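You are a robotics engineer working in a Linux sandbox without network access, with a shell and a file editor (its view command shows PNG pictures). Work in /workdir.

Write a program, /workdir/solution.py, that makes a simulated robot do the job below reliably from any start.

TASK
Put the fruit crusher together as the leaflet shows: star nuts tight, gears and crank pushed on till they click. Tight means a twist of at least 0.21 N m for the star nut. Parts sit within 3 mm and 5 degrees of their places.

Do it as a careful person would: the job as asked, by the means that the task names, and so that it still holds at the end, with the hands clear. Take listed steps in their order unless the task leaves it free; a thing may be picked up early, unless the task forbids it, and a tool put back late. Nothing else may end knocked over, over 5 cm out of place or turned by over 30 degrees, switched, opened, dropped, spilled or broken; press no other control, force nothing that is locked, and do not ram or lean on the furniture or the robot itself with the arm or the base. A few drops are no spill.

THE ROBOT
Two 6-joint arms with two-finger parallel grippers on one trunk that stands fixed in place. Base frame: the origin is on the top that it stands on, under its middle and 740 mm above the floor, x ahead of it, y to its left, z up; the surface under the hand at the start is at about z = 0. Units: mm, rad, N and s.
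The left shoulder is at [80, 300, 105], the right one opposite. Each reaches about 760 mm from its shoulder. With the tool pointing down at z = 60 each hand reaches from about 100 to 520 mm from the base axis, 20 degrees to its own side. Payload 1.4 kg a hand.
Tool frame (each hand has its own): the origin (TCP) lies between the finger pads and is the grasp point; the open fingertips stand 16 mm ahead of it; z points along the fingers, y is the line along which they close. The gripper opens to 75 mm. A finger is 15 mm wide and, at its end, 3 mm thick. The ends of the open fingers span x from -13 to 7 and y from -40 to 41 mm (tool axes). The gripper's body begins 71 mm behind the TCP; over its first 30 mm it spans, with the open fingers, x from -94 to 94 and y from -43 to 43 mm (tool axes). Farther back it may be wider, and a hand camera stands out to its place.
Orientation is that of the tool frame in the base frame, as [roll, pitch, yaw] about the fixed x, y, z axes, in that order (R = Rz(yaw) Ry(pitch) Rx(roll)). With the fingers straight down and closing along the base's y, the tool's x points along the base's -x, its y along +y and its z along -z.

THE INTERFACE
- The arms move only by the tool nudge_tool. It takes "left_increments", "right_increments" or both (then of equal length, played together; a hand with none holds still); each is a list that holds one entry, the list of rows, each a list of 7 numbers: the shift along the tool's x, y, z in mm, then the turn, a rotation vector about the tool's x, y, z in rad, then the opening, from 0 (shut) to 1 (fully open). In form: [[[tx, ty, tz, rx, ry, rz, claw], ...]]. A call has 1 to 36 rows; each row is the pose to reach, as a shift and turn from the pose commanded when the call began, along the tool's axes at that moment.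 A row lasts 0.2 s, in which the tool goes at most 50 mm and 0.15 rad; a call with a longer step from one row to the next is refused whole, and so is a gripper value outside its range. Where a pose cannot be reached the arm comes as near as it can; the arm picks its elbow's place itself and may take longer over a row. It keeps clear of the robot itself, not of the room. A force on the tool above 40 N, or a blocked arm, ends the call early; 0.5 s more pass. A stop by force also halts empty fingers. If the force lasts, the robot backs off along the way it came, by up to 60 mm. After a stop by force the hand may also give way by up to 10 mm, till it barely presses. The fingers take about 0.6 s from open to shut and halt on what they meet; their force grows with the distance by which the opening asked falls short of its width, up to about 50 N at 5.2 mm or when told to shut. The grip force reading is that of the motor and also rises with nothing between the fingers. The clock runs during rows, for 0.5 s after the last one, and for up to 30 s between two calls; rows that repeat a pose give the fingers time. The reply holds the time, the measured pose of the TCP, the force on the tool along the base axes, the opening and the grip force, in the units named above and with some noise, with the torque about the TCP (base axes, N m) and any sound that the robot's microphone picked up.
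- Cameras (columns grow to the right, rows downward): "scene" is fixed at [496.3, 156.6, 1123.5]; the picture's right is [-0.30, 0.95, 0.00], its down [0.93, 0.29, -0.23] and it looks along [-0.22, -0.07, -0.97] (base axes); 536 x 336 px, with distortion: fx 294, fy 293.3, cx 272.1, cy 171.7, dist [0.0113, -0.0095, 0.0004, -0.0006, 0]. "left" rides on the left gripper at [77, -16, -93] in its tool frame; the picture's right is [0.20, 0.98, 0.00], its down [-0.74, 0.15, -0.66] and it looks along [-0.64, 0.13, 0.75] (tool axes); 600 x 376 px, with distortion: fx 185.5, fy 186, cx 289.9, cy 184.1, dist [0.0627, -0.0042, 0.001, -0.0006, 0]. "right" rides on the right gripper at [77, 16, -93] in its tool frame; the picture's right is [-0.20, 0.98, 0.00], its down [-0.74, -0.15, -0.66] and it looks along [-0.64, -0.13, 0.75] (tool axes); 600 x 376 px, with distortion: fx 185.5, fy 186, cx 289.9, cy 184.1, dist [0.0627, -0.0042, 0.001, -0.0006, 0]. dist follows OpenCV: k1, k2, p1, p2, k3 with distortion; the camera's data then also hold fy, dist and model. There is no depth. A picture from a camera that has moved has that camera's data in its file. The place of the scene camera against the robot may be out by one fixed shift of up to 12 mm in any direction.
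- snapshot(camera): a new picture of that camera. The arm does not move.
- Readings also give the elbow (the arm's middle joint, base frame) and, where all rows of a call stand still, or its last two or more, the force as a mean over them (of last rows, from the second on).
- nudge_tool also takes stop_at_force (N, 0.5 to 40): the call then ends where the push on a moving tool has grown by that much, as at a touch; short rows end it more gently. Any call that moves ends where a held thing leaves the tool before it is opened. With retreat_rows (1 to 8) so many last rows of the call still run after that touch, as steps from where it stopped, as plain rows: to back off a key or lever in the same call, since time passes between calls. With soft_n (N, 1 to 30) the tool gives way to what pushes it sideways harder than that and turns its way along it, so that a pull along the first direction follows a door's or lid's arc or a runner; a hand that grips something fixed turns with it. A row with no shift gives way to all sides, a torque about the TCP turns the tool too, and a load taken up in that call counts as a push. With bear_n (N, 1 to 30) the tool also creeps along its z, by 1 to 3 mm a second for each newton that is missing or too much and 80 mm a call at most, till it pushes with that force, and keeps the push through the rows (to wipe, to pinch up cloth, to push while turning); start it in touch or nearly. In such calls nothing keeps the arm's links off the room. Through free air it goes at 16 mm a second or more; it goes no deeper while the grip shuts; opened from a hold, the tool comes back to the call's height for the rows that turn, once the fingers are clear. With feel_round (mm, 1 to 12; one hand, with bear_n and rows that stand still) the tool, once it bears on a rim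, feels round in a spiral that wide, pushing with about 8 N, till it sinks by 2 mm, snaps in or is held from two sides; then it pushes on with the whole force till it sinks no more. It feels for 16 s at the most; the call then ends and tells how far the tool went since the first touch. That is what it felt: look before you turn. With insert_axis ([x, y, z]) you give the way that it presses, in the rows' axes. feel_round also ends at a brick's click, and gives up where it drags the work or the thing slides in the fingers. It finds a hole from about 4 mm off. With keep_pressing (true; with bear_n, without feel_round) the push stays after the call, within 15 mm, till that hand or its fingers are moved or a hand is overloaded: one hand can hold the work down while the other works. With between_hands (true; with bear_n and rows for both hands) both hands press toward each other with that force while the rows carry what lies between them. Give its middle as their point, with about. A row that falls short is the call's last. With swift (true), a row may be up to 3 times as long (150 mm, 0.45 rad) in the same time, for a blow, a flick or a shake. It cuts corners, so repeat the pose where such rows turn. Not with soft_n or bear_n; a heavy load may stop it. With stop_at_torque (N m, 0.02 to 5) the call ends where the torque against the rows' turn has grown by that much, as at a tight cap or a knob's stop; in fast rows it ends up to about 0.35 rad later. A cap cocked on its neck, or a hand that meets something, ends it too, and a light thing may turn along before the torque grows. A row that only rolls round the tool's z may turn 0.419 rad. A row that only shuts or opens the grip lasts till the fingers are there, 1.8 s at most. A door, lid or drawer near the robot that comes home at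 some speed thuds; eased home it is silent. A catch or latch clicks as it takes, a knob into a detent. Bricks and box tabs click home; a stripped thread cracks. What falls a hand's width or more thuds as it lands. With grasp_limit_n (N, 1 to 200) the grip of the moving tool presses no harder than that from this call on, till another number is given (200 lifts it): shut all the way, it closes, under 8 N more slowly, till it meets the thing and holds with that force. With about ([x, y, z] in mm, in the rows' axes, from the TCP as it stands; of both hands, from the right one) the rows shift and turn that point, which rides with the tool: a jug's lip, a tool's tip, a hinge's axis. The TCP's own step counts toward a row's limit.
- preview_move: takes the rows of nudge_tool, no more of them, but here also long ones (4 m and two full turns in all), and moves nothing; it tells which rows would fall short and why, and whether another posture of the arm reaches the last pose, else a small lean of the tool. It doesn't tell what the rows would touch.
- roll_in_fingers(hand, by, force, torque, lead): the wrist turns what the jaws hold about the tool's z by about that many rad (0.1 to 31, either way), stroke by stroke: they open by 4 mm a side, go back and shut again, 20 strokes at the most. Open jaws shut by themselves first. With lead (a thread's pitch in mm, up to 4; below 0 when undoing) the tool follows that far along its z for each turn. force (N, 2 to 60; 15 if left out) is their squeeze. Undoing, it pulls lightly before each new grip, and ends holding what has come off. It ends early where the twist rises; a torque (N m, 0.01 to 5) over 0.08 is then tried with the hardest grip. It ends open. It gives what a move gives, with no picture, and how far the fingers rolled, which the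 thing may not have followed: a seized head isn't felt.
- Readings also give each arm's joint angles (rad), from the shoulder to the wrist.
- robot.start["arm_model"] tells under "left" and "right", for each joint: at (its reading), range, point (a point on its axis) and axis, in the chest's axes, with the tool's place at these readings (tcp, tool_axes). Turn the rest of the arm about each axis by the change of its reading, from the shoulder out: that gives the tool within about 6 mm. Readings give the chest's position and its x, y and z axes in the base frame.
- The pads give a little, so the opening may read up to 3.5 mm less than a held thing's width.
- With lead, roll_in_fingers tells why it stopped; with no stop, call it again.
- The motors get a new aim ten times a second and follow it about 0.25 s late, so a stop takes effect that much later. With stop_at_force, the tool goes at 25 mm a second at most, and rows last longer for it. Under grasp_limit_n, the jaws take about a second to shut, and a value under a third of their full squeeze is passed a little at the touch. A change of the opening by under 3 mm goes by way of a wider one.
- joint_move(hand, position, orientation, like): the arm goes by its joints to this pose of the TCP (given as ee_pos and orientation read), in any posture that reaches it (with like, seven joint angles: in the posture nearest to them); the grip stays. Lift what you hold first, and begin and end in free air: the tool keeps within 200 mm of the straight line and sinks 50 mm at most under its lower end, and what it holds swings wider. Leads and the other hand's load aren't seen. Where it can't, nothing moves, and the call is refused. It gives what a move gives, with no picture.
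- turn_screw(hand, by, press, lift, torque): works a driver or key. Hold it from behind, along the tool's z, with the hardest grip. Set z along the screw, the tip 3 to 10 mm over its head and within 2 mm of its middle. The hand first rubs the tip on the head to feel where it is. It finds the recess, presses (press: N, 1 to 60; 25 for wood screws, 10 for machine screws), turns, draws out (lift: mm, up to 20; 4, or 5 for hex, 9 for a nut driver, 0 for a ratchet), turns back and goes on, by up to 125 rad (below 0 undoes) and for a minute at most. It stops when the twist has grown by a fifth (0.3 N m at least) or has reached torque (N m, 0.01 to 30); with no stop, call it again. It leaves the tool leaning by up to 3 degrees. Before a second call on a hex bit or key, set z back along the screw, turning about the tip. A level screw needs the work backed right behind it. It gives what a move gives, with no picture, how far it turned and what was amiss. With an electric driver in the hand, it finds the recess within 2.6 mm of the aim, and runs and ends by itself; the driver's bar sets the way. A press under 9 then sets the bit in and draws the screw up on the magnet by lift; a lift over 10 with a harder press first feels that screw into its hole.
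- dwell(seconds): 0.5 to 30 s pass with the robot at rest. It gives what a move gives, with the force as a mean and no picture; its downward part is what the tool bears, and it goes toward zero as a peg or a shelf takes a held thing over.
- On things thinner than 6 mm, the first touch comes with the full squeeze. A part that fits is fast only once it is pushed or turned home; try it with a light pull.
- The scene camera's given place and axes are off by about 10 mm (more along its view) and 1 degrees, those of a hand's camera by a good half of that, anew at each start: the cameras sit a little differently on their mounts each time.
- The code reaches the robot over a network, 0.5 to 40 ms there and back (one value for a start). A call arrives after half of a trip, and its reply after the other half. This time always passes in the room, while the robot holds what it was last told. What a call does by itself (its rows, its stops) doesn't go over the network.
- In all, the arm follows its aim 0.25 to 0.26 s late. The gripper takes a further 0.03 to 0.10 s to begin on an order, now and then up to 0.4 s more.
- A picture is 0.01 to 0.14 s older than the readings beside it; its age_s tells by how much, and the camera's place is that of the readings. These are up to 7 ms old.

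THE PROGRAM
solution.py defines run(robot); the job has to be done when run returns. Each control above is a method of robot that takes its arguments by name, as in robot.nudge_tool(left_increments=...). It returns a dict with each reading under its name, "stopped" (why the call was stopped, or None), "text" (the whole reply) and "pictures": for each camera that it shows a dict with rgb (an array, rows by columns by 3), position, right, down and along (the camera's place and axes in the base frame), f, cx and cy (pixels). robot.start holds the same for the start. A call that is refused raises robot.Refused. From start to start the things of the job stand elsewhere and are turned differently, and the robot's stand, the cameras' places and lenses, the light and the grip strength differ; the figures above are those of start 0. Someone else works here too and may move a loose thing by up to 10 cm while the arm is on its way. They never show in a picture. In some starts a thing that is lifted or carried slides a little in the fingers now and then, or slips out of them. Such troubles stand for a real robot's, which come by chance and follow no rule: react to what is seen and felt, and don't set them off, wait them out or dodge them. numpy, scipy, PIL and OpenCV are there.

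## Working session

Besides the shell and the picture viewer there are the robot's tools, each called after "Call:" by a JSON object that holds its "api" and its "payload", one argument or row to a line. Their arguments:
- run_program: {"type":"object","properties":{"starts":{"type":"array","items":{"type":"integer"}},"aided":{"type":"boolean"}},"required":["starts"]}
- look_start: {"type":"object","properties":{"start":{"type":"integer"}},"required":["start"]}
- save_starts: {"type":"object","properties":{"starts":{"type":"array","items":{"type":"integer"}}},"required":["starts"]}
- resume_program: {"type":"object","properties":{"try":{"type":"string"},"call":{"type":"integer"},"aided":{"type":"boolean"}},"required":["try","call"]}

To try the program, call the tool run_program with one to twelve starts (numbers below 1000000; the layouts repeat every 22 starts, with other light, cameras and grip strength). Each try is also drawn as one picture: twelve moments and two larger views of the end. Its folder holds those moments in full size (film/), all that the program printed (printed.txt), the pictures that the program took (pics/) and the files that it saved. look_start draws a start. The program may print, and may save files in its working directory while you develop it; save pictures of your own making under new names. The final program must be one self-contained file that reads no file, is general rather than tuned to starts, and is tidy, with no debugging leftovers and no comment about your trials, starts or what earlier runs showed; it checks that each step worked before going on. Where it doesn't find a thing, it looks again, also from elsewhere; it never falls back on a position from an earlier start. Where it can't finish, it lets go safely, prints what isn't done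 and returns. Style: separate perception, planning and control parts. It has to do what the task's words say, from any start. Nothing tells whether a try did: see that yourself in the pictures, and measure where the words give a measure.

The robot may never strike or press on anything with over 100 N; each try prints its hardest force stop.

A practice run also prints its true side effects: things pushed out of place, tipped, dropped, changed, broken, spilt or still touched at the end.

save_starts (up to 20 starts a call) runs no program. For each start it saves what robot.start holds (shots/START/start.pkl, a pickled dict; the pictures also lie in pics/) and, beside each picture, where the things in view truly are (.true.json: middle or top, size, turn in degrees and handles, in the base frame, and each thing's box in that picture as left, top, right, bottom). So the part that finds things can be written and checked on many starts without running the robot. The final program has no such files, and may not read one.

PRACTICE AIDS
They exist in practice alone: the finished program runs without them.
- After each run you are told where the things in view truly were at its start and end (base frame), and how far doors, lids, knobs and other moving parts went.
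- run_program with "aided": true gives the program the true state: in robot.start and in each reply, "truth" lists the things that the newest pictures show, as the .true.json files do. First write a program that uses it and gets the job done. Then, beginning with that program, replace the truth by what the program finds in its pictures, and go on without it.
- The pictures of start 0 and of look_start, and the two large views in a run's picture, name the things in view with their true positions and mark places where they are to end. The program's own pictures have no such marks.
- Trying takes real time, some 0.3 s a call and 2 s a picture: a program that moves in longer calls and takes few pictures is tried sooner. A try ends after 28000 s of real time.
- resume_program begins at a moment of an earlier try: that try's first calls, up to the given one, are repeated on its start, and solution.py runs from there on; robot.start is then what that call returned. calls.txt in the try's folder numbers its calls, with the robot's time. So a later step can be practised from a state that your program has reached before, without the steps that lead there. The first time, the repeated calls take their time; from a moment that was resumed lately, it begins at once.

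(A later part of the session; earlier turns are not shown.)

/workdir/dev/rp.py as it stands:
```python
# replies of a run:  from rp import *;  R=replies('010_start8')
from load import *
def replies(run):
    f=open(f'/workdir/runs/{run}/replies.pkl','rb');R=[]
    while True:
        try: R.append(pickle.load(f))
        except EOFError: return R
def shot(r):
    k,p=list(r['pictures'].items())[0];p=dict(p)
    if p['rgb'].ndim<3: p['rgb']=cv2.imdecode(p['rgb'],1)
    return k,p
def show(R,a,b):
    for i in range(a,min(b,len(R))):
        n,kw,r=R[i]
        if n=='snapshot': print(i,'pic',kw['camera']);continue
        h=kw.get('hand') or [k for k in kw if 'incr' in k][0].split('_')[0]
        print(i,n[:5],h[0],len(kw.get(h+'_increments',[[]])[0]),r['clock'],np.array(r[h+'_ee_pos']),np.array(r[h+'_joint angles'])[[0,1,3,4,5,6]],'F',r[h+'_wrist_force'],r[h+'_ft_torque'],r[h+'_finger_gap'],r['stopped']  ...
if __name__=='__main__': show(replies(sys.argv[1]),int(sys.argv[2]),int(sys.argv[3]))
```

```bash
cd /workdir/dev; export OMP_NUM_THREADS=1 OPENBLAS_NUM_THREADS=1; cat lg.sh; SKIP='frame e\|hopper e\|board e\|STATE\|stops so far' W=190 ./lg.sh 024_start47 415 530 40; echo; SKIP='frame e\|hopper e\|board e\|STATE\|stops so far' W=190 ./lg.sh 024_start40 395 560 60
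```

```text
#!/bin/bash
# lg.sh run t0 t1 [maxlines]
awk -v a=$2 -v b=$3 '$1>=a && $1<=b' /workdir/runs/$1/log.txt | grep -v "${SKIP:-settle\|frame e\|hopper e\|board e\|STATE}" | sed 's/array//; s/np.float64//g; s/  */ /g; s/(\[/[/g; s/\])/]/g; s/\[ /[/g; s/ \]/]/g; s/nudge_tool: //; s/advance:[0-9]* > //g' | cut -c1-${W:-150} | head -${4:-80}
 430.2 p56l bearing e0.77 t0.59 sh1.00 len328 d [-0.1 -0.1 0.4] [-0.1 -0.1 -0.8] near+0.00 
 431.4 settle 1.6 in 1
 432.8 p57l bearing e0.83 t0.59 sh1.00 len372 d [0.1 -0.4 -0.2] [-0. -0.1 -0.3] near+0.00 
 434.3 settle 0.7 in 0
 437.0 p58l bearing e0.76 t0.69 sh0.92 len400 d [0. -0.1 -0.3] [-0.4 -0.5 0.1] near+-0.00 
 437.0 took gap 25.2 inhand [-0.1 -0. 0.5 0.1 0.1 0.5] ([-143., -88., 26.], 177.0, 90)
 437.0 == bearing left held [149.7 -25.7 37.5] grip [-1. 0. -0.3] [10.2 -0. 29.2] rest [192.8 -86.8 34.3] [0.1 0. -1.] 17.9 cpu122
 449.0 #202 stopped in row 19 (left hand): the held thing left the tool; the commanded pose is now the measured one stopped in row 19 (left hand): the held thing left the tool; the commanded
 449.0 !! SETBACK the left arm was stopped on its way set_down:2632 > carry:2619 > go:2497 > travel:2405 > glide:2395 Setback the left arm was stopped on its way
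 449.0 FORGET bearing [210.1 -85. 61.3] recover
 457.7 view [126.1 -8.2 173.2] [0.1 -0.8 -0.6] cpu124 []
 463.8 view [147.4 -96.2 158.6] [0.8 -0. -0.6] cpu127 ['bearing'] [('bearing', [217.0, -69.0, 29.0], (0.39)), ('bearing', [217.0, -69.0, 29.0], (0.18))]
 463.8 adopt bearing [216.9 -69. 28.9] [-0. 0. 1.] 0.68 2 ([-76., -131., 17.], -17.0, 0)
 463.8 == bearing right lies [216.9 -69.1 29.] grip [0. -0.6 -0.8] [0. 3.8 21.9] final [267.9 5.8 103.4] [0.6 -0. -0.8] 5.6 cpu128
 474.8 p62r bearing e0.63 t0.71 sh1.00 len494 d [0.3 0.1 0.3] [0. -0.1 -0.1] near+0.00 
 476.0 settle 1.0 in 1
 477.3 p63r bearing e0.62 t0.72 sh1.00 len537 d [0.1 0.4 0.2] [0. 0.1 -0.1] near+0.00 
 479.8 settle 0.4 in 1
 482.6 p64r bearing e0.69 t0.52 sh0.71 len431 d [0.2 -0.1 -0.1] [-0.3 -0.1 -0.7] near+0.02 
 482.6 took gap 16.4 inhand [-0.2 0.4 0.1 0.6 0.1 -0.4] ([-78., -130., 47.], -17.0, 0)
 482.6 == bearing right held [215.7 -68.4 59.3] grip [0. -0.6 -0.8] [0.2 3.6 21.7] final [268. 6. 103.2] [0.6 0. -0.8] 4.9 cpu129
 487.8 p65r bearing e0.59 t0.34 sh0.67 len405 d [-0.3 0.2 0.4] [0.1 3.4 0.] near+-0.00 
 489.3 p66r bearing e0.60 t0.35 sh0.67 len406 d [-0.4 0.1 0.2] [0.2 0.4 -0.1] near+0.01 
 493.5 p67l bearing e0.68 t0.74 sh0.61 len459 d [-0.8 0.5 -0.7] [-0.5 -1.1 0.3] near+0.00 
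 493.5 align 1 [0.8 -0.1 43.6] [-0.2 -0.1 -0.] F [0.8 3.9 1.1] gap 16.4 ([-21., -56., 129.], -90.0, 3)
 495.8 settle 0.5 in 1
 495.8 poise 39.3 [-0.2 -0.3 41.2] [-0. 0.1 -0.] F [1.6 1.8 -0.6] gap 16.4 ([-21., -56., 129.], -90.0, 3)
 497.9 push 27.299999999999997 1 2 [-0.8 -0. 28.] [0.2 0.3 -0.] F [0.9 3. 1.3] gap 16.4 ([-21., -56., 129.], -90.0, 3)
 500.0 push -2.0 5 [0. -0.3 5.] [-0. 0.2 -0.1] F [0. 1.4 8.2] gap 16.4 ([-21., -56., 129.], -90.0, 3)
 504.0 wiggle -0.9719801735707989 [-0.2 -0. 1.5] [-0. -0.1 0.1] F [-1.4 4.5 1.8] gap 16.4 ([22., -56., 87.], -90.0, 0)
 504.8 bring_home [0.1 0. 1.7] [-0. -0.2 -0.] F [1.1 1.7 0.1] gap 16.4 ([22., -56., 87.], -90.0, 0)
 507.6 p68r bearing e0.73 t0.71 sh0.35 len173 d [0.3 -0.8 0.8] [0.6 -0.2 -2.9] near+0.00 
 507.6 DONE 4 bearing [-0.7 -0.3 0.8 -0.2 -0.5 -2.6] ([-22., -56., 87.], -90.0, 0) [[290.0, 60.0], 90.0)]
 507.6 == white roller left lies [219.1 260.9 31.7] grip [0. -1. 0.] [0. 6. 5.] final [314.8 66.7 101.1] [0.2 0. -1.] 4.1 cpu131
 520.7 p69l roller e0.58 t0.37 sh0.90 len650 d [-0. 0.8 0.2] [0. -0. 0.2] near+-0.00 
 522.0 settle 2.1 in 1
 523.3 p70l roller e0.48 t0.21 sh0.91 len734 d [-0. 0.1 0.] [0. -0.1 0.2] near+-0.00 
 528.2 settle 1.0 in 1

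 397.5 p51l bearing e0.81 t0.65 sh0.41 len172 d [0.5 0.6 0.1] [0.8 0.2 0.6] near+0.00 
 397.5 DONE 1 bearing [0.8 -0.3 0.2 0.2 -0.7 0.5] ([22., 56., 87.], -90.0, 0) [[290.0, 110.0], 90.0)]
 397.5 == bearing left lies [507.1 -57.7 17.2] grip [0. -0.6 -0.8] [0. 3.8 21.9] final [256.6 165.6 103.4] [0.6 0. -0.8] 5.7 cpu111
 411.6 p52l bearing e0.58 t0.50 sh1.00 len474 d [0.2 0.8 -0.8] [0.3 0.2 0.2] near+-0.00 
 411.6 settle 1.6 in 0
 413.2 p53l bearing e0.56 t0.46 sh1.00 len494 d [0.5 0.4 -0.1] [-0.1 0.2 0.] near+-0.00 
 418.6 settle 4.1 in 4
 418.6 !! SETBACK the left hand does not get round the bearing take:3329 > take:2602 > reach:2596 Setback the left hand does not get round the bearing
 422.0 == bearing left lies [507.1 -57.7 17.1] grip [0. 0.6 -0.8] [0. -3.8 21.9] final [256.5 165.6 103.4] [0.6 0. -0.8] 5.7 cpu114
 425.3 p54l bearing e0.58 t0.42 sh1.00 len466 d [0.9 0.3 0.8] [0.1 0. 0.1] near+-0.00 
 427.5 settle 1.8 in 2
 428.8 p55l bearing e0.58 t0.46 sh1.00 len510 d [0.5 0.4 -1.] [0.1 0.2 -0.1] near+0.00 
 434.4 settle 1.3 in 4
 436.9 p56l bearing e0.75 t0.54 sh0.65 len367 d [-1.9 0.3 1.7] [1.1 4. 0.2] near+0.00 
 436.9 took gap 16.5 inhand [-0. -1.2 1.9 -3.8 0.2 0.1] ([224., -168., 37.], -102.0, 0)
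 436.9 == bearing left held [506.8 -58. 50.8] grip [0. 0.7 -0.8] [-0. -3.9 19.8] final [256.4 165.6 101.3] [0.7 -0. -0.8] 4.8 cpu115
 459.4 p57l bearing e0.67 t0.43 sh0.66 len374 d [-0.3 -0.1 0.1] [-0.1 -0. 0.4] near+0.00 
 461.1 p58l bearing e0.64 t0.49 sh0.62 len357 d [1.2 0.2 -0.3] [-0.1 -4.2 0.1] 
 468.0 p59r bearing e0.80 t0.69 sh0.49 len321 d [-0.4 -0.3 -0.6] [0. -0.3 0.7] near+-0.00 
 468.0 align 1 [1.4 0.6 39.4] [0.2 -3.9 0.2] F [1.9 0.5 1.1] gap 16.5 ([-22., 56., 125.], -90.0, 4)
 472.2 settle 0.7 in 3
 472.2 poise 39.3 [0.1 0.7 40.3] [-0.4 -0.4 0.] F [1.6 -2. 2.6] gap 16.5 ([-22., 56., 125.], -90.0, 4)
 474.4 push 27.299999999999997 1 2 [-0.9 0.1 26.4] [-0. 0.2 -0.2] F [1.1 0.1 1.8] gap 16.5 ([-22., 56., 125.], -90.0, 4)
 476.3 push -1.9999999999999858 5 [-0.6 -0.4 3.5] [-0.5 -0.1 -0.] F [-1. 0.7 8.5] gap 16.5 ([-22., 56., 125.], -90.0, 4)
 480.3 wiggle -1.9999999999999858 [0.1 -0.2 3.1] [-0.2 -0.4 -0.7] F [-2.5 6.6 2.8] gap 16.5 ([-22., 56., 125.], -90.0, 4)
 482.1 push -1.9999999999999858 5 [-0.7 -0.6 2.4] [-0.2 -0.4 -0.2] F [-1.3 1.6 12.5] gap 16.5 ([-22., 56., 125.], -90.0, 4)
 483.1 bring_home [1. 0.2 3.8] [-0.2 -0.8 0.] F [-2.2 2.2 -0.9] gap 16.5 ([-22., 56., 125.], -90.0, 4)
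 485.7 p60l bearing e0.88 t0.64 sh0.39 len177 d [0.8 -0.1 0.4] [0.8 1.2 0.6] near+0.00 
 485.7 DONE 2 bearing [-0.1 0.3 0.5 -1. 0.7 0.6] ([-22., 56., 87.], -90.0, 0) [[290.0, 110.0], 90.0)]
 485.7 == bearing right lies [473.1 -139. 28.9] grip [0. -0.4 -0.9] [0. 6.8 21.7] final [297.7 53.4 103.2] [0.4 0. -0.9] 5.6 cpu134
 498.4 p61r bearing e0.73 t0.79 sh1.00 len456 d [0.3 -0.3 -0.5] [0.1 0.1 0.] near+-0.00 
 499.5 settle 1.6 in 1
 500.8 p62r bearing e0.71 t0.64 sh1.00 len561 d [0.4 -0.8 0.1] [0.1 0.1 -0.] near+0.00 
 502.3 settle 0.6 in 0
 504.8 p63r bearing e0.75 t0.59 sh0.59 len372 d [0.6 -1.1 -1.8] [-0.1 -0.1 0.1] near+0.00 
 504.8 took gap 16.5 inhand [-0.1 -0.9 -0.7 -0.2 0. 0.1] ([188., -249., 42.], 36.0, 0)
 504.8 == bearing right held [472.6 -140.5 54.] grip [-0. -0.4 -0.9] [0.1 7.7 22.4] final [296.8 53.4 103.9] [0.4 0. -0.9] 4.7 cpu135
 507.1 #235 stopped in row 8 (right hand): the held thing left the tool; the commanded pose is now the measured one stopped in row 8 (right hand): the held thing left the tool; the commanded
 507.1 !! SETBACK the right arm was stopped on its way run:2758 > carry:2619 > go:2497 > travel:2405 > glide:2395 Setback the right arm was stopped on its way
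 507.1 FORGET bearing [458.6 -133.7 207.] recover
 512.8 view [357. -162.2 162.8] [0.8 0.3 -0.4] cpu136 []
 519.9 view [410.2 -79.8 160.5] [0.4 -0.7 -0.5] cpu139 ['bearing'] [('bearing', [483.0, -144.0, 25.0], (0.28)), ('bearing', [482.0, -144.0, 27.0], (0.13)), ('bearing', [495.0, -151.0, 19.0],
 519.9 adopt bearing [481.9 -144.7 27.2] [-0. 0. 1.] 0.67 2 ([197., -254., 17.], 41.0, 0)
 519.9 == bearing right lies [481.3 -144.4 28.8] grip [0. 0.4 -0.9] [0. -6.8 21.7] final [297.7 53.3 103.2] [0.4 0. -0.9] 5.6 cpu141
 523.7 p67r bearing e0.74 t0.71 sh1.00 len479 d [-0.6 -0.6 -0.2] [0.1 0.3 -0.1] near+-0.00 
 524.9 settle 1.4 in 1
 526.2 p68r bearing e0.74 t0.52 sh1.00 len544 d [0.5 -1.2 -0.] [0.1 0. 0.2] near+-0.00 
 531.5 settle 1.7 in 4
 534.0 p69r bearing e0.72 t0.61 sh0.60 len391 d [0.7 -1.4 -0.1] [1.2 0.7 0.1] near+-0.02 
 534.0 took gap 16.5 inhand [0.2 0.1 1.5 -1.3 0.2 0.1] ([195., -254., 47.], 42.0, 0)
 534.0 == bearing right held [479.5 -146.1 58.3] grip [0. 0.4 -0.9] [-0.3 -7.5 20.] final [297. 53.7 101.5] [0.4 -0. -0.9] 4.8 cpu142
 538.3 p70r bearing e0.60 t0.52 sh0.60 len384 d [0.2 -0. -2.3] [0.2 0.5 -0.1] near+-0.01 
 540.0 p71r bearing e0.63 t0.41 sh0.60 len383 d [0.3 0. -0.8] [-0. -1.6 -0.1] near+0.00 
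 545.2 p72l bearing e0.90 t0.86 sh0.58 len206 d [-2.2 0.1 0.3] [-0.1 -0.5 -0.5] 
 545.2 align 1 [-1.7 1. 40.6] [-0.4 -1.3 -0.1] F [3.4 5.2 1.9] gap 16.5 ([19., -55., 127.], 90.0, 2)
 549.2 settle 0.9 in 3
 549.2 poise 39.3 [0.6 -0.5 36.9] [-0.1 0.1 -0.2] F [2.5 1.7 -1.5] gap 16.5 ([19., -55., 127.], 90.0, 2)
 550.9 push 27.299999999999997 1 2 [0.3 -0. 29.2] [-0. 0. -0.1] F [4.1 4.4 2.5] gap 16.5 ([19., -55., 127.], 90.0, 2)
 553.1 push -1.9999999999999858 5 [0.5 -0. 0.7] [0.3 -0.2 -0.3] F [4.7 5.7 5.3] gap 16.5 ([19., -55., 127.], 90.0, 2)
 553.8 bring_home [1.9 -0.9 0.9] [0.3 -0.3 -0.5] F [0.2 -0.8 -2.] gap 16.5 ([19., -55., 127.], 90.0, 2)
```

```bash
cd /workdir/dev; export SKIP='frame e\|hopper e\|board e\|STATE\|stops so far' W=175; ./lg.sh 024_start40 1225 1262 22; echo; ./lg.sh 024_start60 255 300 16;echo;  ./lg.sh 024_start60 432 530 36; echo; ./lg.sh 024_start33 1470 1512 16
```

```text
1230.5 strokes 2 out 1.6 twist 0.09 gap 28.7 rise -1.2 angle 70 F [5.2 -3.6 4.7] [-1.9 0.6 2.3]
1236.6 #588 stopped in row 24 (left hand): the held thing left the tool; the commanded pose is now the measured one stopped in row 24 (left hand): the held thing left the tool
1236.6 strokes 2 out 1.6 twist -0.10 gap 28.1 rise -1.2 angle 70 F [-7.7 5. -1.4] [-9.3 1.2 3.2]
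1242.8 settle 0.9 in 1
1245.7 wrench out 1.6 twist -0.04 gap 27.8 rise -1.2 angle 70 F [-0.3 -0.2 -0.5] [-0.9 -4.2 -0.8]
1248.3 p134l nut e0.97 t0.56 sh0.26 len50 d [-0.1 -0.2 -1.6] [-0.3 0. 11.2] near+-0.00 
1248.3 DONE 9 star nut [-0.3 -0. 0.2 -0.6 0.3 0.] ([95., 0., 119.], 131.0, 0) [[290.0, 110.0], 90.0)]
1248.3 == white gear left lies [438.9 195.5 22.2] grip [0. 0.4 -0.9] [0. -3.7 26.5] final [305.1 203.2 98.8] [0. -0.9 -0.4] 7.0 cpu239
1254.1 p135l gear e0.75 t0.47 sh1.00 len342 d [-0.1 -0.1 0.1] [0.1 0.1 -7.3] near+0.00 
1254.1 settle 1.4 in 0
1255.8 p136l gear e0.69 t0.17 sh0.99 len362 d [-0.4 -0.1 -0.1] [-0. -0. -5.3] near+0.00 
1258.3 settle 0.7 in 1
1260.8 p137l gear e0.74 t0.03 sh0.81 len323 d [-0.5 0.4 0.3] [0.4 0.2 0.] near+-0.00 
1260.8 took gap 20.4 inhand [0.2 -0.5 0.3 -0.5 -0. -0.] ([156., 85., 41.], -168.0, 0)
1260.8 == white gear left held [439.2 195. 53.8] grip [-0. 0.4 -0.9] [-0.2 -3.4 26.1] final [304.9 202.8 98.6] [0. -0.9 -0.4] 6.1 cpu240

 266.8 p36r bearing e0.76 t0.75 sh1.00 len392 d [0.9 -0.2 -0.9] [-0.3 -0.2 -0.3] near+0.00 
 268.9 settle 1.2 in 2
 270.2 p37r bearing e0.75 t0.76 sh1.00 len458 d [0.6 0.9 -0.6] [-0.3 -0. -0.] near+-0.00 
 275.4 settle 4.2 in 4
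 275.4 !! SETBACK the right hand does not get round the bearing take:3329 > take:2602 > reach:2596 Setback the right hand does not get round the bearing
 278.8 == bearing right lies [514.1 -213.5 16.6] grip [0. 0.3 -1.] [0. -5.8 21.9] final [258. 12.4 103.6] [0.3 -0. -1.] 5.2 cpu93
 291.6 p38r bearing e0.76 t0.75 sh1.00 len402 d [0.5 -0.5 -0.] [-0.2 -0.1 0.] near+0.00 
 293.8 settle 2.0 in 2
 295.1 p39r bearing e0.77 t0.73 sh1.00 len457 d [0.2 0.4 -0.8] [-0.2 -0. 0.1] near+0.00 

 446.0 p57r bearing e0.85 t0.93 sh1.00 len403 d [-7.2 1.6 -1.3] [0.1 -1.4 -0.] WIDE from 0.45 
 446.0 !! SETBACK the bearing lies 7 mm and 1 degrees from where it did take:3329 > take:2602 > reach:2588 > check_steady:2579 Setback the bearing lies 7 mm and 1 degrees from
 450.1 == bearing right lies [515. -82. 8.7] grip [-1. -0.3 0.] [12.1 14.5 17.] rest [440.3 -213.7 32.7] [0.3 -0. -1.] 20.7 cpu152
 463.2 p58r bearing e0.79 t0.85 sh1.00 len392 d [0.3 0.1 -0.2] [0. -0.2 -0.4] near+0.00 
 463.2 settle 1.5 in 0
 464.8 p59r bearing e0.76 t0.82 sh1.00 len429 d [0.2 0.5 -0.6] [-0.1 0.1 -0.] near+0.00 
 470.1 settle 9.0 in 4
 470.1 !! SETBACK the right hand does not get round the bearing take:3329 > take:2602 > reach:2596 Setback the right hand does not get round the bearing
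 473.4 == bearing right lies [515. -82. 8.4] grip [-0.9 -0.5 0.] [12. 16.4 17.] rest [438.3 -213.7 32.6] [0.5 -0. -0.9] 20.7 cpu161
 484.0 p60r bearing e0.81 t0.84 sh1.00 len379 d [0.1 0.2 -0.3] [-0. -0.1 -0.1] near+0.00 
 486.1 settle 2.3 in 2
 487.4 p61r bearing e0.83 t0.77 sh1.00 len412 d [-0.4 0.3 -0.6] [0.1 0. -0.2] near+0.00 
 492.7 settle 8.6 in 4
 492.7 !! SETBACK the right hand does not get round the bearing take:3329 > take:2602 > reach:2596 Setback the right hand does not get round the bearing
 496.0 == bearing right lies [514.9 -81.8 8.1] grip [-0.9 -0.5 0.] [12. -3.6 17.] rest [458.2 -213.7 32.6] [0.5 -0. -0.9] 21.6 cpu173
 508.5 p62r bearing e0.84 t0.89 sh1.00 len431 d [-0.5 -0. -0.4] [0. 0.1 0.] near+0.00 
 508.5 settle 2.1 in 0
 510.0 p63r bearing e0.79 t0.79 sh1.00 len468 d [-0.2 0.1 -0.] [-0. 0.1 0.1] near+0.00 
 515.2 settle 2.3 in 4
 517.8 p64r bearing e0.91 t0.90 sh0.86 len457 d [-0.1 0.1 0.8] [-0.1 0.4 -0.7] near+0.00 
 517.8 took gap 33.3 inhand [-0.6 -1.2 -0.1 -0.6 -0.3 -0.1] ([228., -38., 24.], -132.0, 90)
 517.8 == bearing right held [514.1 -82.7 35.8] grip [-0.9 -0.5 -0.] [12.8 -2.6 17.] rest [457.1 -213.8 33.4] [0.5 0. -0.9] 17.0 cpu180
 528.8 p65r bearing e0.94 t0.77 sh0.86 len457 d [-0.2 0. 0.1] [0. 0. -0.1] near+-0.00 

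1470.9 p154l gear e0.57 t0.75 sh0.83 len278 d [0.5 -1.7 0.9] [0.2 -0. -0.6] near+0.00 
1470.9 DONE 11 black gear [0.6 -0.8 -1.5 0.1 0.6 -0.] ([-22., 75., 83.], 180.0, 90) [[290.0, 110.0], 90.0)]
1470.9 == crank left lies [426.1 397.5 37.6] grip [0.1 0. -1.] [-0.9 0. 22.6] rest [425.1 316.8 36.6] [-0. -0.1 -1.] 9.7 cpu270
1483.6 p155l crank e0.74 t0.86 sh1.00 len374 d [-0.2 -0.1 -0.4] [0. 0.5 -0.1] near+-0.00 
1485.7 settle 0.8 in 2
1486.8 p156l crank e0.70 t0.81 sh1.00 len433 d [-0.3 0.1 -0.4] [-0.2 0.6 -0.1] near+-0.01 
1492.0 settle 6.1 in 4
1492.0 !! SETBACK the left hand does not get round the crank take:3329 > take:2602 > reach:2596 Setback the left hand does not get round the crank
1495.4 == crank left lies [426.1 397.6 37.6] grip [0. 0. -1.] [1. 0. 21.5] rest [425.1 375.3 35.1] [0. 0.2 -1.] 9.7 cpu272
1497.8 p157l crank e0.73 t0.76 sh1.00 len410 d [-0.4 -0.5 -0.1] [-0. 0.4 -0.] near+0.00 
1497.8 settle 0.8 in 0
1499.3 p158l crank e0.72 t0.60 sh1.00 len476 d [-0. 0.3 0.2] [-0. 0.2 0.] near+-0.01 
1504.5 settle 1.0 in 4
1507.2 p159l crank e0.70 t0.73 sh0.80 len447 d [0.4 -0.3 -0.5] [-0.9 0. 1.] near+0.00 
1507.2 took gap 21.1 inhand [1.5 0.1 -0.7 0.6 -0.3 1.2] ([127., 282., 54.], -177.0, 14)
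1507.2 == crank left held [423.8 398. 65.2] grip [-0. -0. -1.] [-0.4 0.1 22.2] rest [425.2 376.5 36.1] [-0. 0.2 -1.] 10.6 cpu273
```

```bash
cd /workdir/dev; export OMP_NUM_THREADS=1 OPENBLAS_NUM_THREADS=1; cat w3.py; python w3.py 024_start60 270 276; echo; python w3.py 024_start60 464 471; echo; python w3.py 024_start60 487 493; echo;  python w3.py 024_start60 510 518; echo; python w3.py 024_start40 413 419; echo; python w3.py 024_start33 1486 1493;  echo; python w3.py 024_start46 591 598
```

```text
# joint aims against readings round a time:  w3.py run t0 t1
from rp import *
np.set_printoptions(precision=3,suppress=True,linewidth=200)
R=replies(sys.argv[1]);a,b=map(float,sys.argv[2:4])
for i,(n,kw,r) in enumerate(R):
    if n in('snapshot','start') or not a<=r['clock']<=b: continue
    h=kw.get('hand') or [k for k in kw if 'incr' in k][0].split('_')[0];rows=kw.get(h+'_increments',[[[0]*7]])[0]
    print(i,h[0],len(rows),r['clock'],np.array(rows[-1][:3]).round(1),r[h+'_ee_pos'],np.array(r[h+'_joint angles'])[[0,1,3,4,5,6]],'F',r[h+'_wrist_force'],r[h+'_finger_gap'],r['stopped'] or '')
115 r 4 270.2 [10.   0.9 23.9] [510.9, -209.0, 33.6] [ 0.197  0.648  1.321  0.869  1.487 -0.297] F [-3.9, -1.8, 0.9] 33.5 
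117 r 4 271.8 [-1.3  2.   9. ] [514.8, -204.7, 26.2] [ 0.204  0.661  1.328  0.836  1.487 -0.297] F [-0.4, -0.4, 2.6] 33.5 
118 r 2 272.7 [-0.3 -0.   0.8] [514.6, -204.0, 24.0] [ 0.206  0.663  1.337  0.829  1.489 -0.291] F [0.3, -1.3, 0.9] 33.5 
119 r 2 273.6 [-2.8 -1.2 -4.6] [514.4, -204.7, 24.2] [ 0.206  0.661  1.337  0.831  1.492 -0.297] F [-5.7, -2.0, -1.4] 33.5 
120 r 2 274.5 [-1.4 -2.3 -1.2] [517.6, -205.5, 28.0] [ 0.201  0.663  1.321  0.836  1.487 -0.298] F [-6.8, -1.4, -0.8] 33.5 
121 r 2 275.4 [ 5.4 -0.1  4.5] [514.0, -207.0, 21.4] [ 0.199  0.665  1.344  0.824  1.485 -0.298] F [-10.3, -2.3, -1.8] 33.5 

206 r 4 464.8 [ 3.   3.8 32.5] [514.2, -88.0, 32.8] [ 0.435  0.883  0.908  1.157  1.339 -1.047] F [1.8, -1.1, 5.1] 42.5 
208 r 4 466.3 [-2.5 -0.   7.2] [514.0, -87.6, 32.8] [ 0.436  0.876  0.925  1.143  1.344 -1.04 ] F [4.4, 0.1, 6.6] 42.5 
209 r 2 467.3 [-7.9 -4.9  2.9] [516.2, -85.0, 32.9] [ 0.442  0.885  0.908  1.143  1.347 -1.037] F [1.4, -1.3, 6.2] 42.7 
210 r 2 468.2 [1.8 4.5 4.1] [516.4, -84.5, 32.7] [ 0.442  0.885  0.908  1.143  1.346 -1.04 ] F [5.1, 1.1, 8.5] 42.5 
211 r 2 469.1 [0.5 3.1 2.5] [516.2, -84.5, 32.6] [ 0.442  0.881  0.915  1.138  1.344 -1.042] F [3.1, -0.3, 8.7] 42.5 
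212 r 2 470.1 [-0.3  0.2  0.1] [516.1, -84.3, 32.7] [ 0.442  0.876  0.923  1.131  1.344 -1.042] F [6.1, 0.4, 9.2] 42.5 
213 r 2 471.0 [  2.7  -4.4 -26.6] [516.5, -85.8, 34.7] [ 0.44   0.873  0.923  1.134  1.347 -1.042] F [4.6, 1.8, 2.4] 42.5 

220 r 4 487.4 [14.9 10.  32.6] [514.6, -92.2, 38.1] [ 0.344  0.726  1.203  0.911  1.087 -1.105] F [-1.7, -1.4, 2.3] 42.5 
222 r 4 489.0 [ 0.4 -0.2 13.2] [515.4, -87.6, 34.5] [ 0.353  0.733  1.206  0.89   1.093 -1.08 ] F [-2.0, -2.6, 3.9] 42.5 
223 r 2 489.9 [ 1.4 -1.4  6.8] [515.9, -87.1, 34.4] [ 0.353  0.733  1.206  0.885  1.093 -1.082] F [1.3, -2.0, 7.9] 42.5 
224 r 2 490.8 [0.3 0.9 0.8] [516.0, -87.0, 34.3] [ 0.354  0.733  1.208  0.883  1.093 -1.082] F [4.2, -1.9, 9.3] 42.5 
225 r 2 491.7 [ 0.  -0.2  0. ] [516.0, -86.9, 34.3] [ 0.354  0.733  1.21   0.883  1.091 -1.086] F [-0.5, -2.1, 8.3] 42.7 
226 r 2 492.7 [ 0.  0. -0.] [516.0, -86.9, 34.3] [ 0.354  0.733  1.21   0.883  1.091 -1.086] F [0.5, -1.6, 7.8] 42.5 

232 r 4 510.0 [ 5.5  5.4 33.1] [514.2, -73.7, 34.7] [ 0.379  0.761  1.157  0.913  1.094 -1.059] F [-4.4, -1.7, 2.1] 42.5 
234 r 4 511.6 [-8.1 -4.4  4.3] [516.9, -69.0, 35.4] [ 0.389  0.764  1.152  0.895  1.107 -1.044] F [-6.9, -3.3, 0.8] 42.3 
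235 r 2 512.5 [-2.4 -0.1  6.6] [521.7, -57.9, 26.4] [ 0.403  0.791  1.148  0.85   1.101 -1.04 ] F [-10.1, -4.1, -0.8] 42.3 
236 r 2 513.4 [  2.    3.4 -14.7] [520.8, -60.0, 26.9] [ 0.398  0.785  1.155  0.852  1.096 -1.047] F [8.1, 4.3, 0.5] 42.3 
237 r 2 514.3 [ 3.9 -3.5 -6.4] [520.4, -67.4, 28.1] [ 0.386  0.784  1.148  0.876  1.096 -1.047] F [-1.1, -0.1, -1.2] 42.3 
238 r 2 515.2 [0.  7.4 5.7] [519.2, -65.4, 27.5] [ 0.393  0.782  1.152  0.874  1.103 -1.047] F [2.7, 1.8, -0.8] 42.3 
239 r 2 516.3 [-0.  0.  0.] [518.9, -65.5, 27.7] [ 0.393  0.782  1.152  0.876  1.103 -1.047] F [7.1, 1.8, 0.7] 33.3 
240 r 5 517.8 [-23.5  -9.6 -30.6] [517.2, -66.6, 55.5] [ 0.393  0.775  1.051  0.993  1.105 -1.047] F [-0.4, -1.5, -2.3] 33.3 

182 l 4 413.2 [ 1.9  2.6 25.6] [501.0, -61.9, 37.8] [0.752 0.836 1.079 0.618 1.899 0.414] F [-6.4, 6.0, -1.0] 33.4 
184 l 4 414.8 [-4.1  2.5  9.7] [512.6, -64.0, 33.8] [0.74  0.878 1.026 0.614 1.895 0.407] F [-6.1, 5.3, -0.9] 33.4 
185 l 2 415.8 [4.6 3.7 3. ] [513.2, -62.8, 27.7] [0.738 0.878 1.052 0.586 1.899 0.403] F [0.7, -0.1, 0.7] 33.4 
186 l 2 416.7 [-0.6 -5.2 -4.8] [510.5, -63.7, 27.0] [0.744 0.878 1.051 0.597 1.899 0.405] F [-3.9, 4.2, -0.7] 33.4 
187 l 2 417.6 [-0.7 -1.8 -2.4] [509.7, -64.3, 29.3] [0.745 0.88  1.04  0.611 1.899 0.41 ] F [-3.5, 3.6, -1.3] 33.4 
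188 l 2 418.6 [-14.6  -4.4  -9.3] [511.8, -67.0, 34.5] [0.747 0.878 1.028 0.607 1.899 0.41 ] F [1.6, -0.6, -0.8] 33.4 

673 l 3 1486.8 [ 7.6 -1.4 23.4] [444.0, 387.7, 44.6] [-0.216  0.644  1.285  1.178  1.553 -0.136] F [-6.5, -1.5, 0.3] 38.0 
675 l 4 1488.2 [-2.3  0.4  9.6] [447.9, 387.6, 34.7] [-0.215  0.656  1.304  1.136  1.553 -0.136] F [-0.3, 1.0, 2.1] 38.0 
676 l 2 1489.2 [-0.9  0.1 -0.1] [446.4, 387.4, 30.9] [-0.213  0.674  1.293  1.15   1.557 -0.136] F [-3.5, 0.1, 0.1] 38.0 
677 l 2 1490.1 [ -7.7  -1.7 -14.1] [449.9, 386.9, 32.1] [-0.213  0.672  1.288  1.141  1.552 -0.136] F [-3.6, 0.9, -3.5] 38.0 
678 l 2 1491.0 [ 3.   3.2 -3. ] [449.4, 388.9, 39.3] [-0.216  0.654  1.288  1.148  1.552 -0.134] F [-1.4, -0.7, -1.5] 38.0 
679 l 2 1492.0 [-0.4  1.5 11.6] [452.8, 389.1, 38.7] [-0.218  0.654  1.288  1.134  1.548 -0.134] F [0.2, -1.0, 1.0] 38.0 
680 l 1 1492.7 [ 0.5 -1.2 -5.9] [453.0, 388.4, 38.7] [-0.215  0.654  1.288  1.134  1.55  -0.134] F [0.5, 0.3, 0.4] 38.0 

250 l 4 592.2 [ 5.4  0.7 31.6] [310.6, -68.1, 54.3] [ 0.962  0.665  1.204  1.047  1.525 -0.047] F [-2.1, 1.0, 1.6] 33.1 
252 l 5 594.1 [ 2.5 -6.3 14.7] [307.6, -70.9, 39.6] [ 0.967  0.675  1.246  0.998  1.524 -0.033] F [0.8, 0.3, 1.0] 33.1 
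253 l 2 595.0 [-0.9 -0.8 -0.2] [306.4, -70.1, 36.8] [ 0.97   0.684  1.241  1.007  1.524 -0.035] F [-4.5, 7.1, -2.6] 33.1 
254 l 2 596.0 [-2.   0.2 -1.2] [306.8, -70.5, 37.3] [ 0.969  0.686  1.236  1.009  1.522 -0.042] F [-4.1, 6.2, -1.0] 33.1 
255 l 2 596.9 [-3.   2.   0.5] [307.6, -71.0, 36.9] [ 0.97   0.688  1.234  1.007  1.527 -0.035] F [-4.1, 5.8, -1.4] 33.1 
256 l 2 597.9 [ -6.   -0.3 -14.1] [311.1, -74.4, 40.8] [ 0.967  0.682  1.23   0.995  1.527 -0.035] F [5.8, -9.8, 1.7] 33.1 
```

```bash
cd /workdir/runs; for d in 024_*; do echo -n "$d "; grep -h "settle" $d/log.txt | awk '{n++; c[$5]++; if($5>=3){m=m" "$3}} END{printf "%d: %d %d %d %d %d |%s\n", n,c[0],c[1],c[2],c[3],c[4],m}'; done; cd ../dev; export SKIP='frame e\|hopper e\|board e\|STATE\|stops so far\|settle' W=165; ./lg.sh 024_start46 440 600 60
```

```text
024_start28 54: 13 11 12 11 7 | 1.1 1.9 1.3 0.4 1.1 1.8 1.6 0.6 0.9 2.6 0.7 1.4 1.0 1.5 2.1 3.6 0.8 1.3
024_start31 49: 15 13 9 10 2 | 1.6 2.1 0.4 1.0 0.7 0.3 1.2 0.9 0.7 1.2 2.0 0.8
024_start33 72: 14 22 8 14 14 | 0.3 1.5 2.2 1.0 2.2 3.0 2.2 1.1 2.4 1.8 1.6 1.6 0.3 1.1 1.3 0.7 1.5 1.7 0.9 1.7 1.2 1.2 1.3 0.4 6.1 1.0 1.8 1.2
024_start36 4: 1 1 0 2 0 | 0.9 1.2
024_start40 64: 9 13 15 13 14 | 1.2 1.7 0.8 2.1 2.9 1.3 4.1 1.3 0.7 1.7 0.9 1.2 0.8 3.6 2.0 1.6 1.6 2.2 3.4 1.6 2.4 2.1 1.8 2.8 1.2 2.0 0.9
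024_start44 48: 18 13 4 10 3 | 0.8 1.2 2.2 1.1 0.8 1.1 1.2 1.6 1.6 0.9 1.2 6.9 0.7
024_start46 72: 8 27 14 16 7 | 0.7 0.6 1.4 0.8 0.5 1.7 1.3 2.9 4.5 0.8 2.0 0.5 3.7 0.9 2.2 1.5 0.6 3.5 0.9 1.8 1.7 1.2 1.0
024_start47 64: 12 28 9 10 5 | 2.0 0.6 0.8 0.6 0.7 1.3 0.6 1.1 1.5 3.2 1.2 0.7 0.7 1.7 0.5
024_start48 64: 15 17 12 11 9 | 2.2 0.8 1.0 1.1 0.7 2.3 1.6 0.6 1.6 1.4 1.6 1.3 0.6 1.8 0.6 2.3 1.2 1.4 1.7 1.9
024_start54 60: 15 19 5 18 3 | 0.4 1.2 0.7 2.1 0.9 1.1 0.9 1.0 1.0 1.4 1.9 1.8 1.3 1.3 1.2 1.9 2.1 2.9 1.0 1.5 2.1
024_start56 6: 0 1 1 3 1 | 0.7 0.9 1.2 0.8
024_start60 67: 12 22 6 15 12 | 0.9 1.3 1.0 4.2 1.7 0.7 0.6 9.0 8.6 2.3 1.1 1.4 0.7 2.0 1.9 1.1 0.6 1.0 0.8 1.6 1.2 2.4 2.9 1.6 1.9 0.9 3.3
 444.9 p55r bearing e0.80 t0.83 sh1.00 len503 d [-0.1 -0.3 -0.3] [-0.6 0.2 -0.2] near+-0.00 
 444.9 == bearing left lies [354.1 -86.3 28.9] grip [0. 0.3 -1.] [0. -5.8 21.9] final [256.7 160.4 103.6] [0.3 0. -1.] 5.1 cpu170
 466.4 p56l bearing e0.64 t0.73 sh1.00 len434 d [0.6 -0.2 -0.5] [0.6 -0.2 0.8] near+0.00 
 468.9 p57l bearing e0.68 t0.72 sh1.00 len491 d [1.5 0.4 -0.4] [0.5 -0. 0.1] near+0.00 
 473.2 p58l bearing e0.61 t0.43 sh0.60 len331 d [0.2 -0.1 -0.3] [1.9 1.2 0.] near+0.00 
 473.2 took gap 16.5 inhand [-0.1 -0.3 -0.6 -2.2 -0. 0.] ([69., -189., 46.], -149.0, 0)
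 473.2 == bearing left held [354.1 -86.1 58.] grip [-0. 0.3 -1.] [0.1 -6.3 22.3] final [256.2 160.2 103.9] [0.3 0. -1.] 4.7 cpu171
 478.8 p59l bearing e0.62 t0.70 sh0.59 len334 d [-1.2 -0. 2.8] [0.2 25.3 -0.3] WIDE from 0.46 
 478.8 !! SETBACK the bearing lies 3 mm and 25 degrees from where it did run:2758 > carry:2621 > check_steady:2579 Setback the bearing lies 3 mm and 25 degrees from 
 481.0 == bearing left held [257.6 159.2 159.2] grip [0. 0.7 -0.7] [0.1 -5.6 17.1] final [256.9 160.2 98.7] [0.7 -0. -0.7] 4.8 cpu173
 483.8 p60l bearing e0.56 t0.63 sh0.56 len281 d [1.1 -0. -0.3] [-0.2 0.3 0.8] near+0.00 
 485.7 p61l bearing e0.60 t0.69 sh0.55 len276 d [0.7 0.2 -0.1] [0.1 0.1 0.3] near+0.00 
 493.1 p62r bearing e0.74 t0.70 sh0.60 len286 d [-0.7 0.2 -2.2] [0.6 -27. -0.4] WIDE from 0.33 
 493.1 align 1 [6.3 1.2 43.5] [0.7 -27.2 -0.5] F [1.8 -0.9 0.7] gap 16.5 ([-23., 57., 128.], -91.0, 28)
 499.7 poise 39.3 [0.5 1.2 40.9] [-0. -0.4 0.1] F [3.3 -0.1 2.2] gap 16.5 ([-23., 57., 128.], -91.0, 28)
 501.8 push 27.299999999999997 1 2 [-1.6 0.8 27.5] [0. -0.2 -0.2] F [2.9 -1. 1.4] gap 16.5 ([-23., 57., 128.], -91.0, 28)
 503.7 push -1.9999999999999858 5 [-1.8 0.3 0.7] [0.1 0.1 -0.] F [2.1 -0.8 9.2] gap 16.5 ([-23., 57., 128.], -91.0, 28)
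 504.6 bring_home [-1.2 0.7 1.5] [0.1 -0. 0.1] F [2.5 -2.5 2.5] gap 16.5 ([-23., 57., 128.], -91.0, 28)
 507.7 p63l bearing e0.79 t0.32 sh0.46 len158 d [2.2 0.2 -0.7] [1.5 2.3 -1.] near+0.14 
 507.7 DONE 2 bearing [-0.6 1.1 -0.2 -2. 1.3 -0.9] ([-22., 56., 87.], -90.0, 0) [[290.0, 110.0], 90.0)]
 507.7 == bearing right lies [142.8 -3.6 17.1] grip [0. -0.5 -0.9] [0. 12.3 20.3] final [294.1 48. 101.9] [0.5 -0. -0.9] 9.3 cpu190
 529.5 p64r bearing e0.57 t0.62 sh1.00 len501 d [0.4 -0.1 -0.] [-0.4 0. -0.4] near+0.00 
 532.9 p65r bearing e0.57 t0.64 sh0.98 len562 d [0.2 -0. -0.1] [-0.2 0.1 -0.1] near+0.00 
 540.8 p66r bearing e0.49 t0.50 sh0.47 len311 d [0.1 1.2 0.6] [-1. 0.8 0.1] near+-0.00 
 540.8 took gap 16.3 inhand [0.3 0.6 1.8 1.6 -0.3 0.1] ([-140., -107., 35.], 163.0, 1)
 540.8 == bearing right held [142.6 -4. 47.8] grip [-0. -0.5 -0.9] [-0.2 12.3 18.2] final [294.1 47.7 99.7] [0.5 -0. -0.9] 5.3 cpu192
 547.3 p67r bearing e0.51 t0.56 sh0.40 len229 d [1.1 -0.1 -0.2] [-0.1 16.9 0.] WIDE from 0.41 
 547.3 !! SETBACK the bearing lies 1 mm and 16 degrees from where it did run:2758 > carry:2621 > check_steady:2579 Setback the bearing lies 1 mm and 16 degrees from 
 549.7 == bearing right held [307.4 49. 153.3] grip [0. -0.7 -0.7] [-0.1 13.3 14.5] rest [321.8 -78.3 32.5] [-0.3 0.5 -0.8] 11.1 cpu198
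 560.2 p68r bearing e0.50 t0.83 sh0.40 len229 d [0.1 -0.1 -0.1] [0.7 0.3 -0.5] near+0.01 
 567.0 p69r bearing e0.62 t0.51 sh0.98 len515 d [1.4 -4.9 2.3] [-1.3 0.1 -3.6] near+-0.00 
 567.0 == bearing left lies [315.8 -70.1 30.1] grip [0. -0.1 -1.] [0. 4.8 21.9] final [301.4 48.6 103.3] [0.1 0. -1.] 5.1 cpu208
 588.6 p70l bearing e0.63 t0.67 sh1.00 len435 d [-1.7 3.4 -2.1] [-0.5 0.7 1.7] 
 592.2 p71l bearing e0.68 t0.66 sh1.00 len458 d [-0.4 -0.1 -0.3] [0.1 0.5 1.2] near+0.00 
 597.9 !! SETBACK the left hand does not get round the bearing take:3329 > take:2602 > reach:2596 Setback the left hand does not get round the bearing
```

```bash
cd /workdir/dev; export SKIP='frame e\|hopper e\|board e\|STATE\|stops so far' W=165; ./lg.sh 024_start46 790 900 50; echo; grep -B4 -A8 "settle 6.9" ../runs/024_start44/log.txt | grep -v "frame e\|hopper e" | tr -s ' ' | cut -c1-160; echo; ./lg.sh 024_start48 1310 1365 12
```

```text
 793.9 settle 0.9 in 2
 796.5 p98l roller e0.59 t0.20 sh0.79 len680 d [0.3 1.1 -0.6] [1.8 -0. 0.] near+0.05 
 796.5 took gap 39.3 inhand [-0.2 -0.3 0.3 -1.9 0. -0.1] ([-76., 200., 51.], 1.0, 90)
 796.5 == white roller left held [210.6 304.8 62.6] grip [0. -1. -0.] [0.2 6.1 4.9] final [306.1 108.9 101.1] [0.2 -0. -1.] 4.1 cpu266
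 804.4 p99l roller e0.63 t0.08 sh0.79 len684 d [-0. 0.1 -0.1] [0.5 1.3 0.2] near+-0.00 
 808.0 p100l roller e0.64 t0.06 sh0.80 len682 d [0. -0.1 -0.3] [-0.1 1.9 -0.] near+0.01 
 814.1 p101r roller e0.49 t0.19 sh0.84 len495 d [-1.7 1.7 1.9] [-0.4 0.1 -0.1] 
 814.1 align 1 [-2.5 3.3 48.4] [0. 0.1 -0.2] F [2.6 -3.8 -0.4] gap 39.3 ([20., 22., 130.], -11.0, 92)
 820.2 settle 2.0 in 3
 820.2 poise 44.0 [-1.8 0.9 44.2] [0.3 0.1 -0.] F [-1.4 1.2 -3.] gap 39.3 ([20., 22., 130.], -11.0, 92)
 822.3 push 32.0 1 2 [-1.8 1.8 29.4] [0.6 0.8 0.1] F [-2.1 1.5 -3.] gap 39.3 ([20., 22., 130.], -11.0, 92)
 824.4 push -2.0 5 [0.1 2.3 1.2] [0.7 -0. -0.] F [2.5 -3.3 6.3] gap 39.3 ([20., 22., 130.], -11.0, 92)
 825.4 bring_home [0.2 1.6 2.1] [0.8 -0.2 -0.1] F [3.5 -3.4 0.7] gap 39.3 ([20., 22., 130.], -11.0, 92)
 828.2 p102l roller e0.51 t0.17 sh0.64 len450 d [0.1 3.4 0.2] [0.6 0.3 -0.6] 
 832.1 p103r roller e0.64 t0.55 sh0.37 len174 d [-0.4 0.1 0.3] [0.1 -0.1 -0.] near+0.02 
 832.1 !! SETBACK the white roller does not sit right verify:2997 Setback the white roller does not sit right
 833.7 == white roller left lies [307.5 127.4 95.4] grip [0. -1. 0.] [0. 9. 5.] final [305.8 109.1 104.] [0.2 -0. -1.] 4.2 cpu277
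 839.0 p104l roller e0.52 t0.17 sh0.65 len455 d [-0.1 0.1 -0.] [0.2 0.5 0.] near+0.00 
 839.0 settle 1.6 in 0
 842.7 p105l roller e0.65 t0.19 sh0.65 len500 d [0.1 0.2 0.2] [-0.2 0.7 0.2] near+0.00 
 847.1 settle 0.5 in 3
 850.1 p106l roller e0.61 t0.15 sh0.78 len651 d [0.3 0.4 -0.9] [0.4 0.4 -0.2] near+0.01 
 850.1 took gap 39.1 inhand [-0. -0.6 0.6 -0.5 -0.3 -0.] ([21., 22., 128.], -1.0, 90)
 850.1 == white roller left held [307. 129.4 140.5] grip [0. -1. -0.] [0. 9.6 4.5] final [305.7 108.6 104.6] [0.2 -0. -1.] 4.1 cpu283
 854.1 p107l roller e0.60 t0.11 sh0.78 len653 d [0.1 -0.1 -0.2] [-0. 0.3 0.] near+0.00 
 857.9 p108l roller e0.60 t0.15 sh0.78 len655 d [0. -0. -0.1] [-0.1 0.4 -0.] near+-0.00 
 864.1 p109r roller e0.47 t0.24 sh0.85 len499 d [0.1 -0.4 -0.1] [-0.2 0.3 0.2] near+-0.01 
 864.1 align 1 [-1.2 2.6 44.2] [0.4 0.4 0.3] F [0.4 -1.3 -1.5] gap 39.1 ([20., 19., 127.], -2.0, 91)
 869.7 settle 0.5 in 2
 869.7 poise 44.0 [0.1 -0.5 43.8] [0. -0. -0.] F [-0.7 1.5 -4.2] gap 39.1 ([20., 19., 127.], -2.0, 91)
 871.6 push 32.0 1 2 [-2. 1.7 29.5] [0.6 0.3 -0.1] F [3.9 -3.3 -0.3] gap 39.1 ([20., 19., 127.], -2.0, 91)
 873.7 push -2.0 5 [0.3 2.1 -0.9] [0.5 -0.4 0.2] F [0.3 -0.6 4.3] gap 39.1 ([20., 19., 127.], -2.0, 91)
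 874.4 bring_home [1.2 2.8 -0.1] [0.6 -0.6 0.4] F [0.2 -1.6 -1.2] gap 39.1 ([20., 19., 127.], -2.0, 91)
 877.3 p110l roller e0.58 t0.15 sh0.66 len451 d [-0.4 1.1 -0.6] [0.4 0.5 -0.1] near+0.00 
 881.3 p111r roller e0.60 t0.66 sh0.49 len256 d [0.9 -1. -0.6] [-0.1 -0.2 -0.1] near+-0.01 
 881.3 DONE 5 white roller [0.3 -1.3 0.6 -0.2 -0.2 0.] ([21., 18., 83.], 0.0, 90) [[290.0, 110.0], 90.0)]
 881.3 == black roller left lies [295.9 294.2 31.5] grip [0. -1. -0.3] [0. 10.1 7.8] final [258.3 112.1 112.9] [0.5 -0.3 -0.8] 8.3 cpu295
 891.0 p112l roller e0.54 t0.45 sh1.00 len626 d [-0. 0.1 -1.1] [-0.1 0. 0.3] near+-0.00 
 891.0 settle 1.6 in 0
 892.6 p113l roller e0.57 t0.42 sh1.00 len705 d [-0. -0.1 -0.9] [0.2 -0.1 0.1] near+0.00 
 894.2 settle 1.2 in 0
 897.3 p114l roller e0.59 t0.37 sh0.93 len738 d [0.3 -0. -0.1] [0.7 -1.2 0.2] near+-0.02 
 897.3 took gap 39.3 inhand [-0.3 0.5 -0.8 -0.6 0.2 -0.3] ([7., 189., 49.], 0.0, 90)
 897.3 == black roller left held [294. 294. 60.2] grip [0. -1. -0.3] [0.2 9.5 8.7] final [258.4 112.9 112.3] [0.5 -0.3 -0.8] 6.9 cpu296

 974.4 strokes 3 out 2.5 twist 0.08 gap 28.6 rise -2.7 angle 30 F [ 4.9 -4.7 3.9] [-1.1 0.1 1.1]
 981.8 strokes 3 out 2.3 twist 0.05 gap 28.6 rise -1.7 angle 30 F [ 0.4 -1.4 0.6] [-1.1 0.2 1.9]
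 987.9 strokes 3 out 2.0 twist 0.10 gap 28.4 rise -2.4 angle 30 F [-0.6 -1.2 0.2] [-1.5 0.1 -0.7]
 994.4 strokes 3 out 1.8 twist 0.30 gap 28.4 rise -2.7 angle 30 F [ 4.8 -5.1 4.2] [-3.4 0.2 0.3]
1001.7 settle 6.9 in 4
1006.3 wrench out 1.8 twist -0.01 gap 28.3 rise -2.7 angle 30 F [ 3.4 -2.7 1.8] [ 5.3 -1.7 4.6]
1009.6 DONE 9 star nut [ 0.2 -0.4 1.7 -0.1 0.3 -0. ] (array([ 95., 0., 119.]), -88.0, 0) [([290.0, 10.0], 90.0)]
1009.6 STATE 9 call 415
1009.6 == white gear left lies [504. 170.7 20.2] grip [ 0. 0.6 -0.8] [ 0. -7.1 25.9] final [310.7 104.2 102.1] [ 0.2 -0.8 -0.6] 7.9 cpu174
1013.7 p99l gear e0.75 t0.43 sh1.00 len323 d [-0.6 -0.3 -0.4] [-0.8 -0. -1.3] near+-0.01 
1014.8 settle 2.3 in 1
1016.1 p100l gear e0.58 t0.22 sh0.98 len338 d [-0.2 -0.2 -0.1] [-4.3 -0. -7.1] near+-0.00 

1323.6 p130l gear e0.15 t-0.00 sh1.00 len380 d [0.2 0.3 0.1] [-0.1 0. 0.3] near+-0.01 UNSEEN
1323.6 !! SETBACK the black gear is not where it was take:3329 > take:2602 > reach:2586 > watch:2573 Missing the black gear is not where it was
1323.6 FORGET black gear [362.2 347.5 22.7] recover
1332.2 view [283.5 353.8 187.1] [0.8 -0.3 -0.6] cpu277 []
1336.3 view [314.9 245.9 195.6] [0.4 0.4 -0.8] cpu278 ['black gear'] [('black gear', [310.0, 327.0, 22.0], (0.12))]
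1336.3 adopt black gear [310.4 326.8 22.2] [0. 0. 1.] 0.39 2 ([15., 369., 10.], -54.0, 0)
1336.3 == black gear left lies [310.4 326.9 22.2] grip [0. 0.4 -0.9] [0. -3.3 25.5] final [277.4 49. 98.] [-0.2 -0.9 -0.3] 9.2 cpu279
1342.2 p134l gear e0.69 t0.63 sh0.99 len320 d [-0.4 0.2 0.7] [-0. -0.2 1.7] near+-0.00 
1342.2 settle 1.2 in 0
1343.8 p135l gear e0.67 t0.53 sh0.93 len369 d [-0.2 0. 1.2] [0.2 0.1 4.6] near+0.00 
1349.1 settle 1.9 in 4
1351.7 p136l gear e0.71 t0.40 sh0.72 len292 d [-1.2 2.5 1.7] [-0. 0.1 0.] near+0.00 
```

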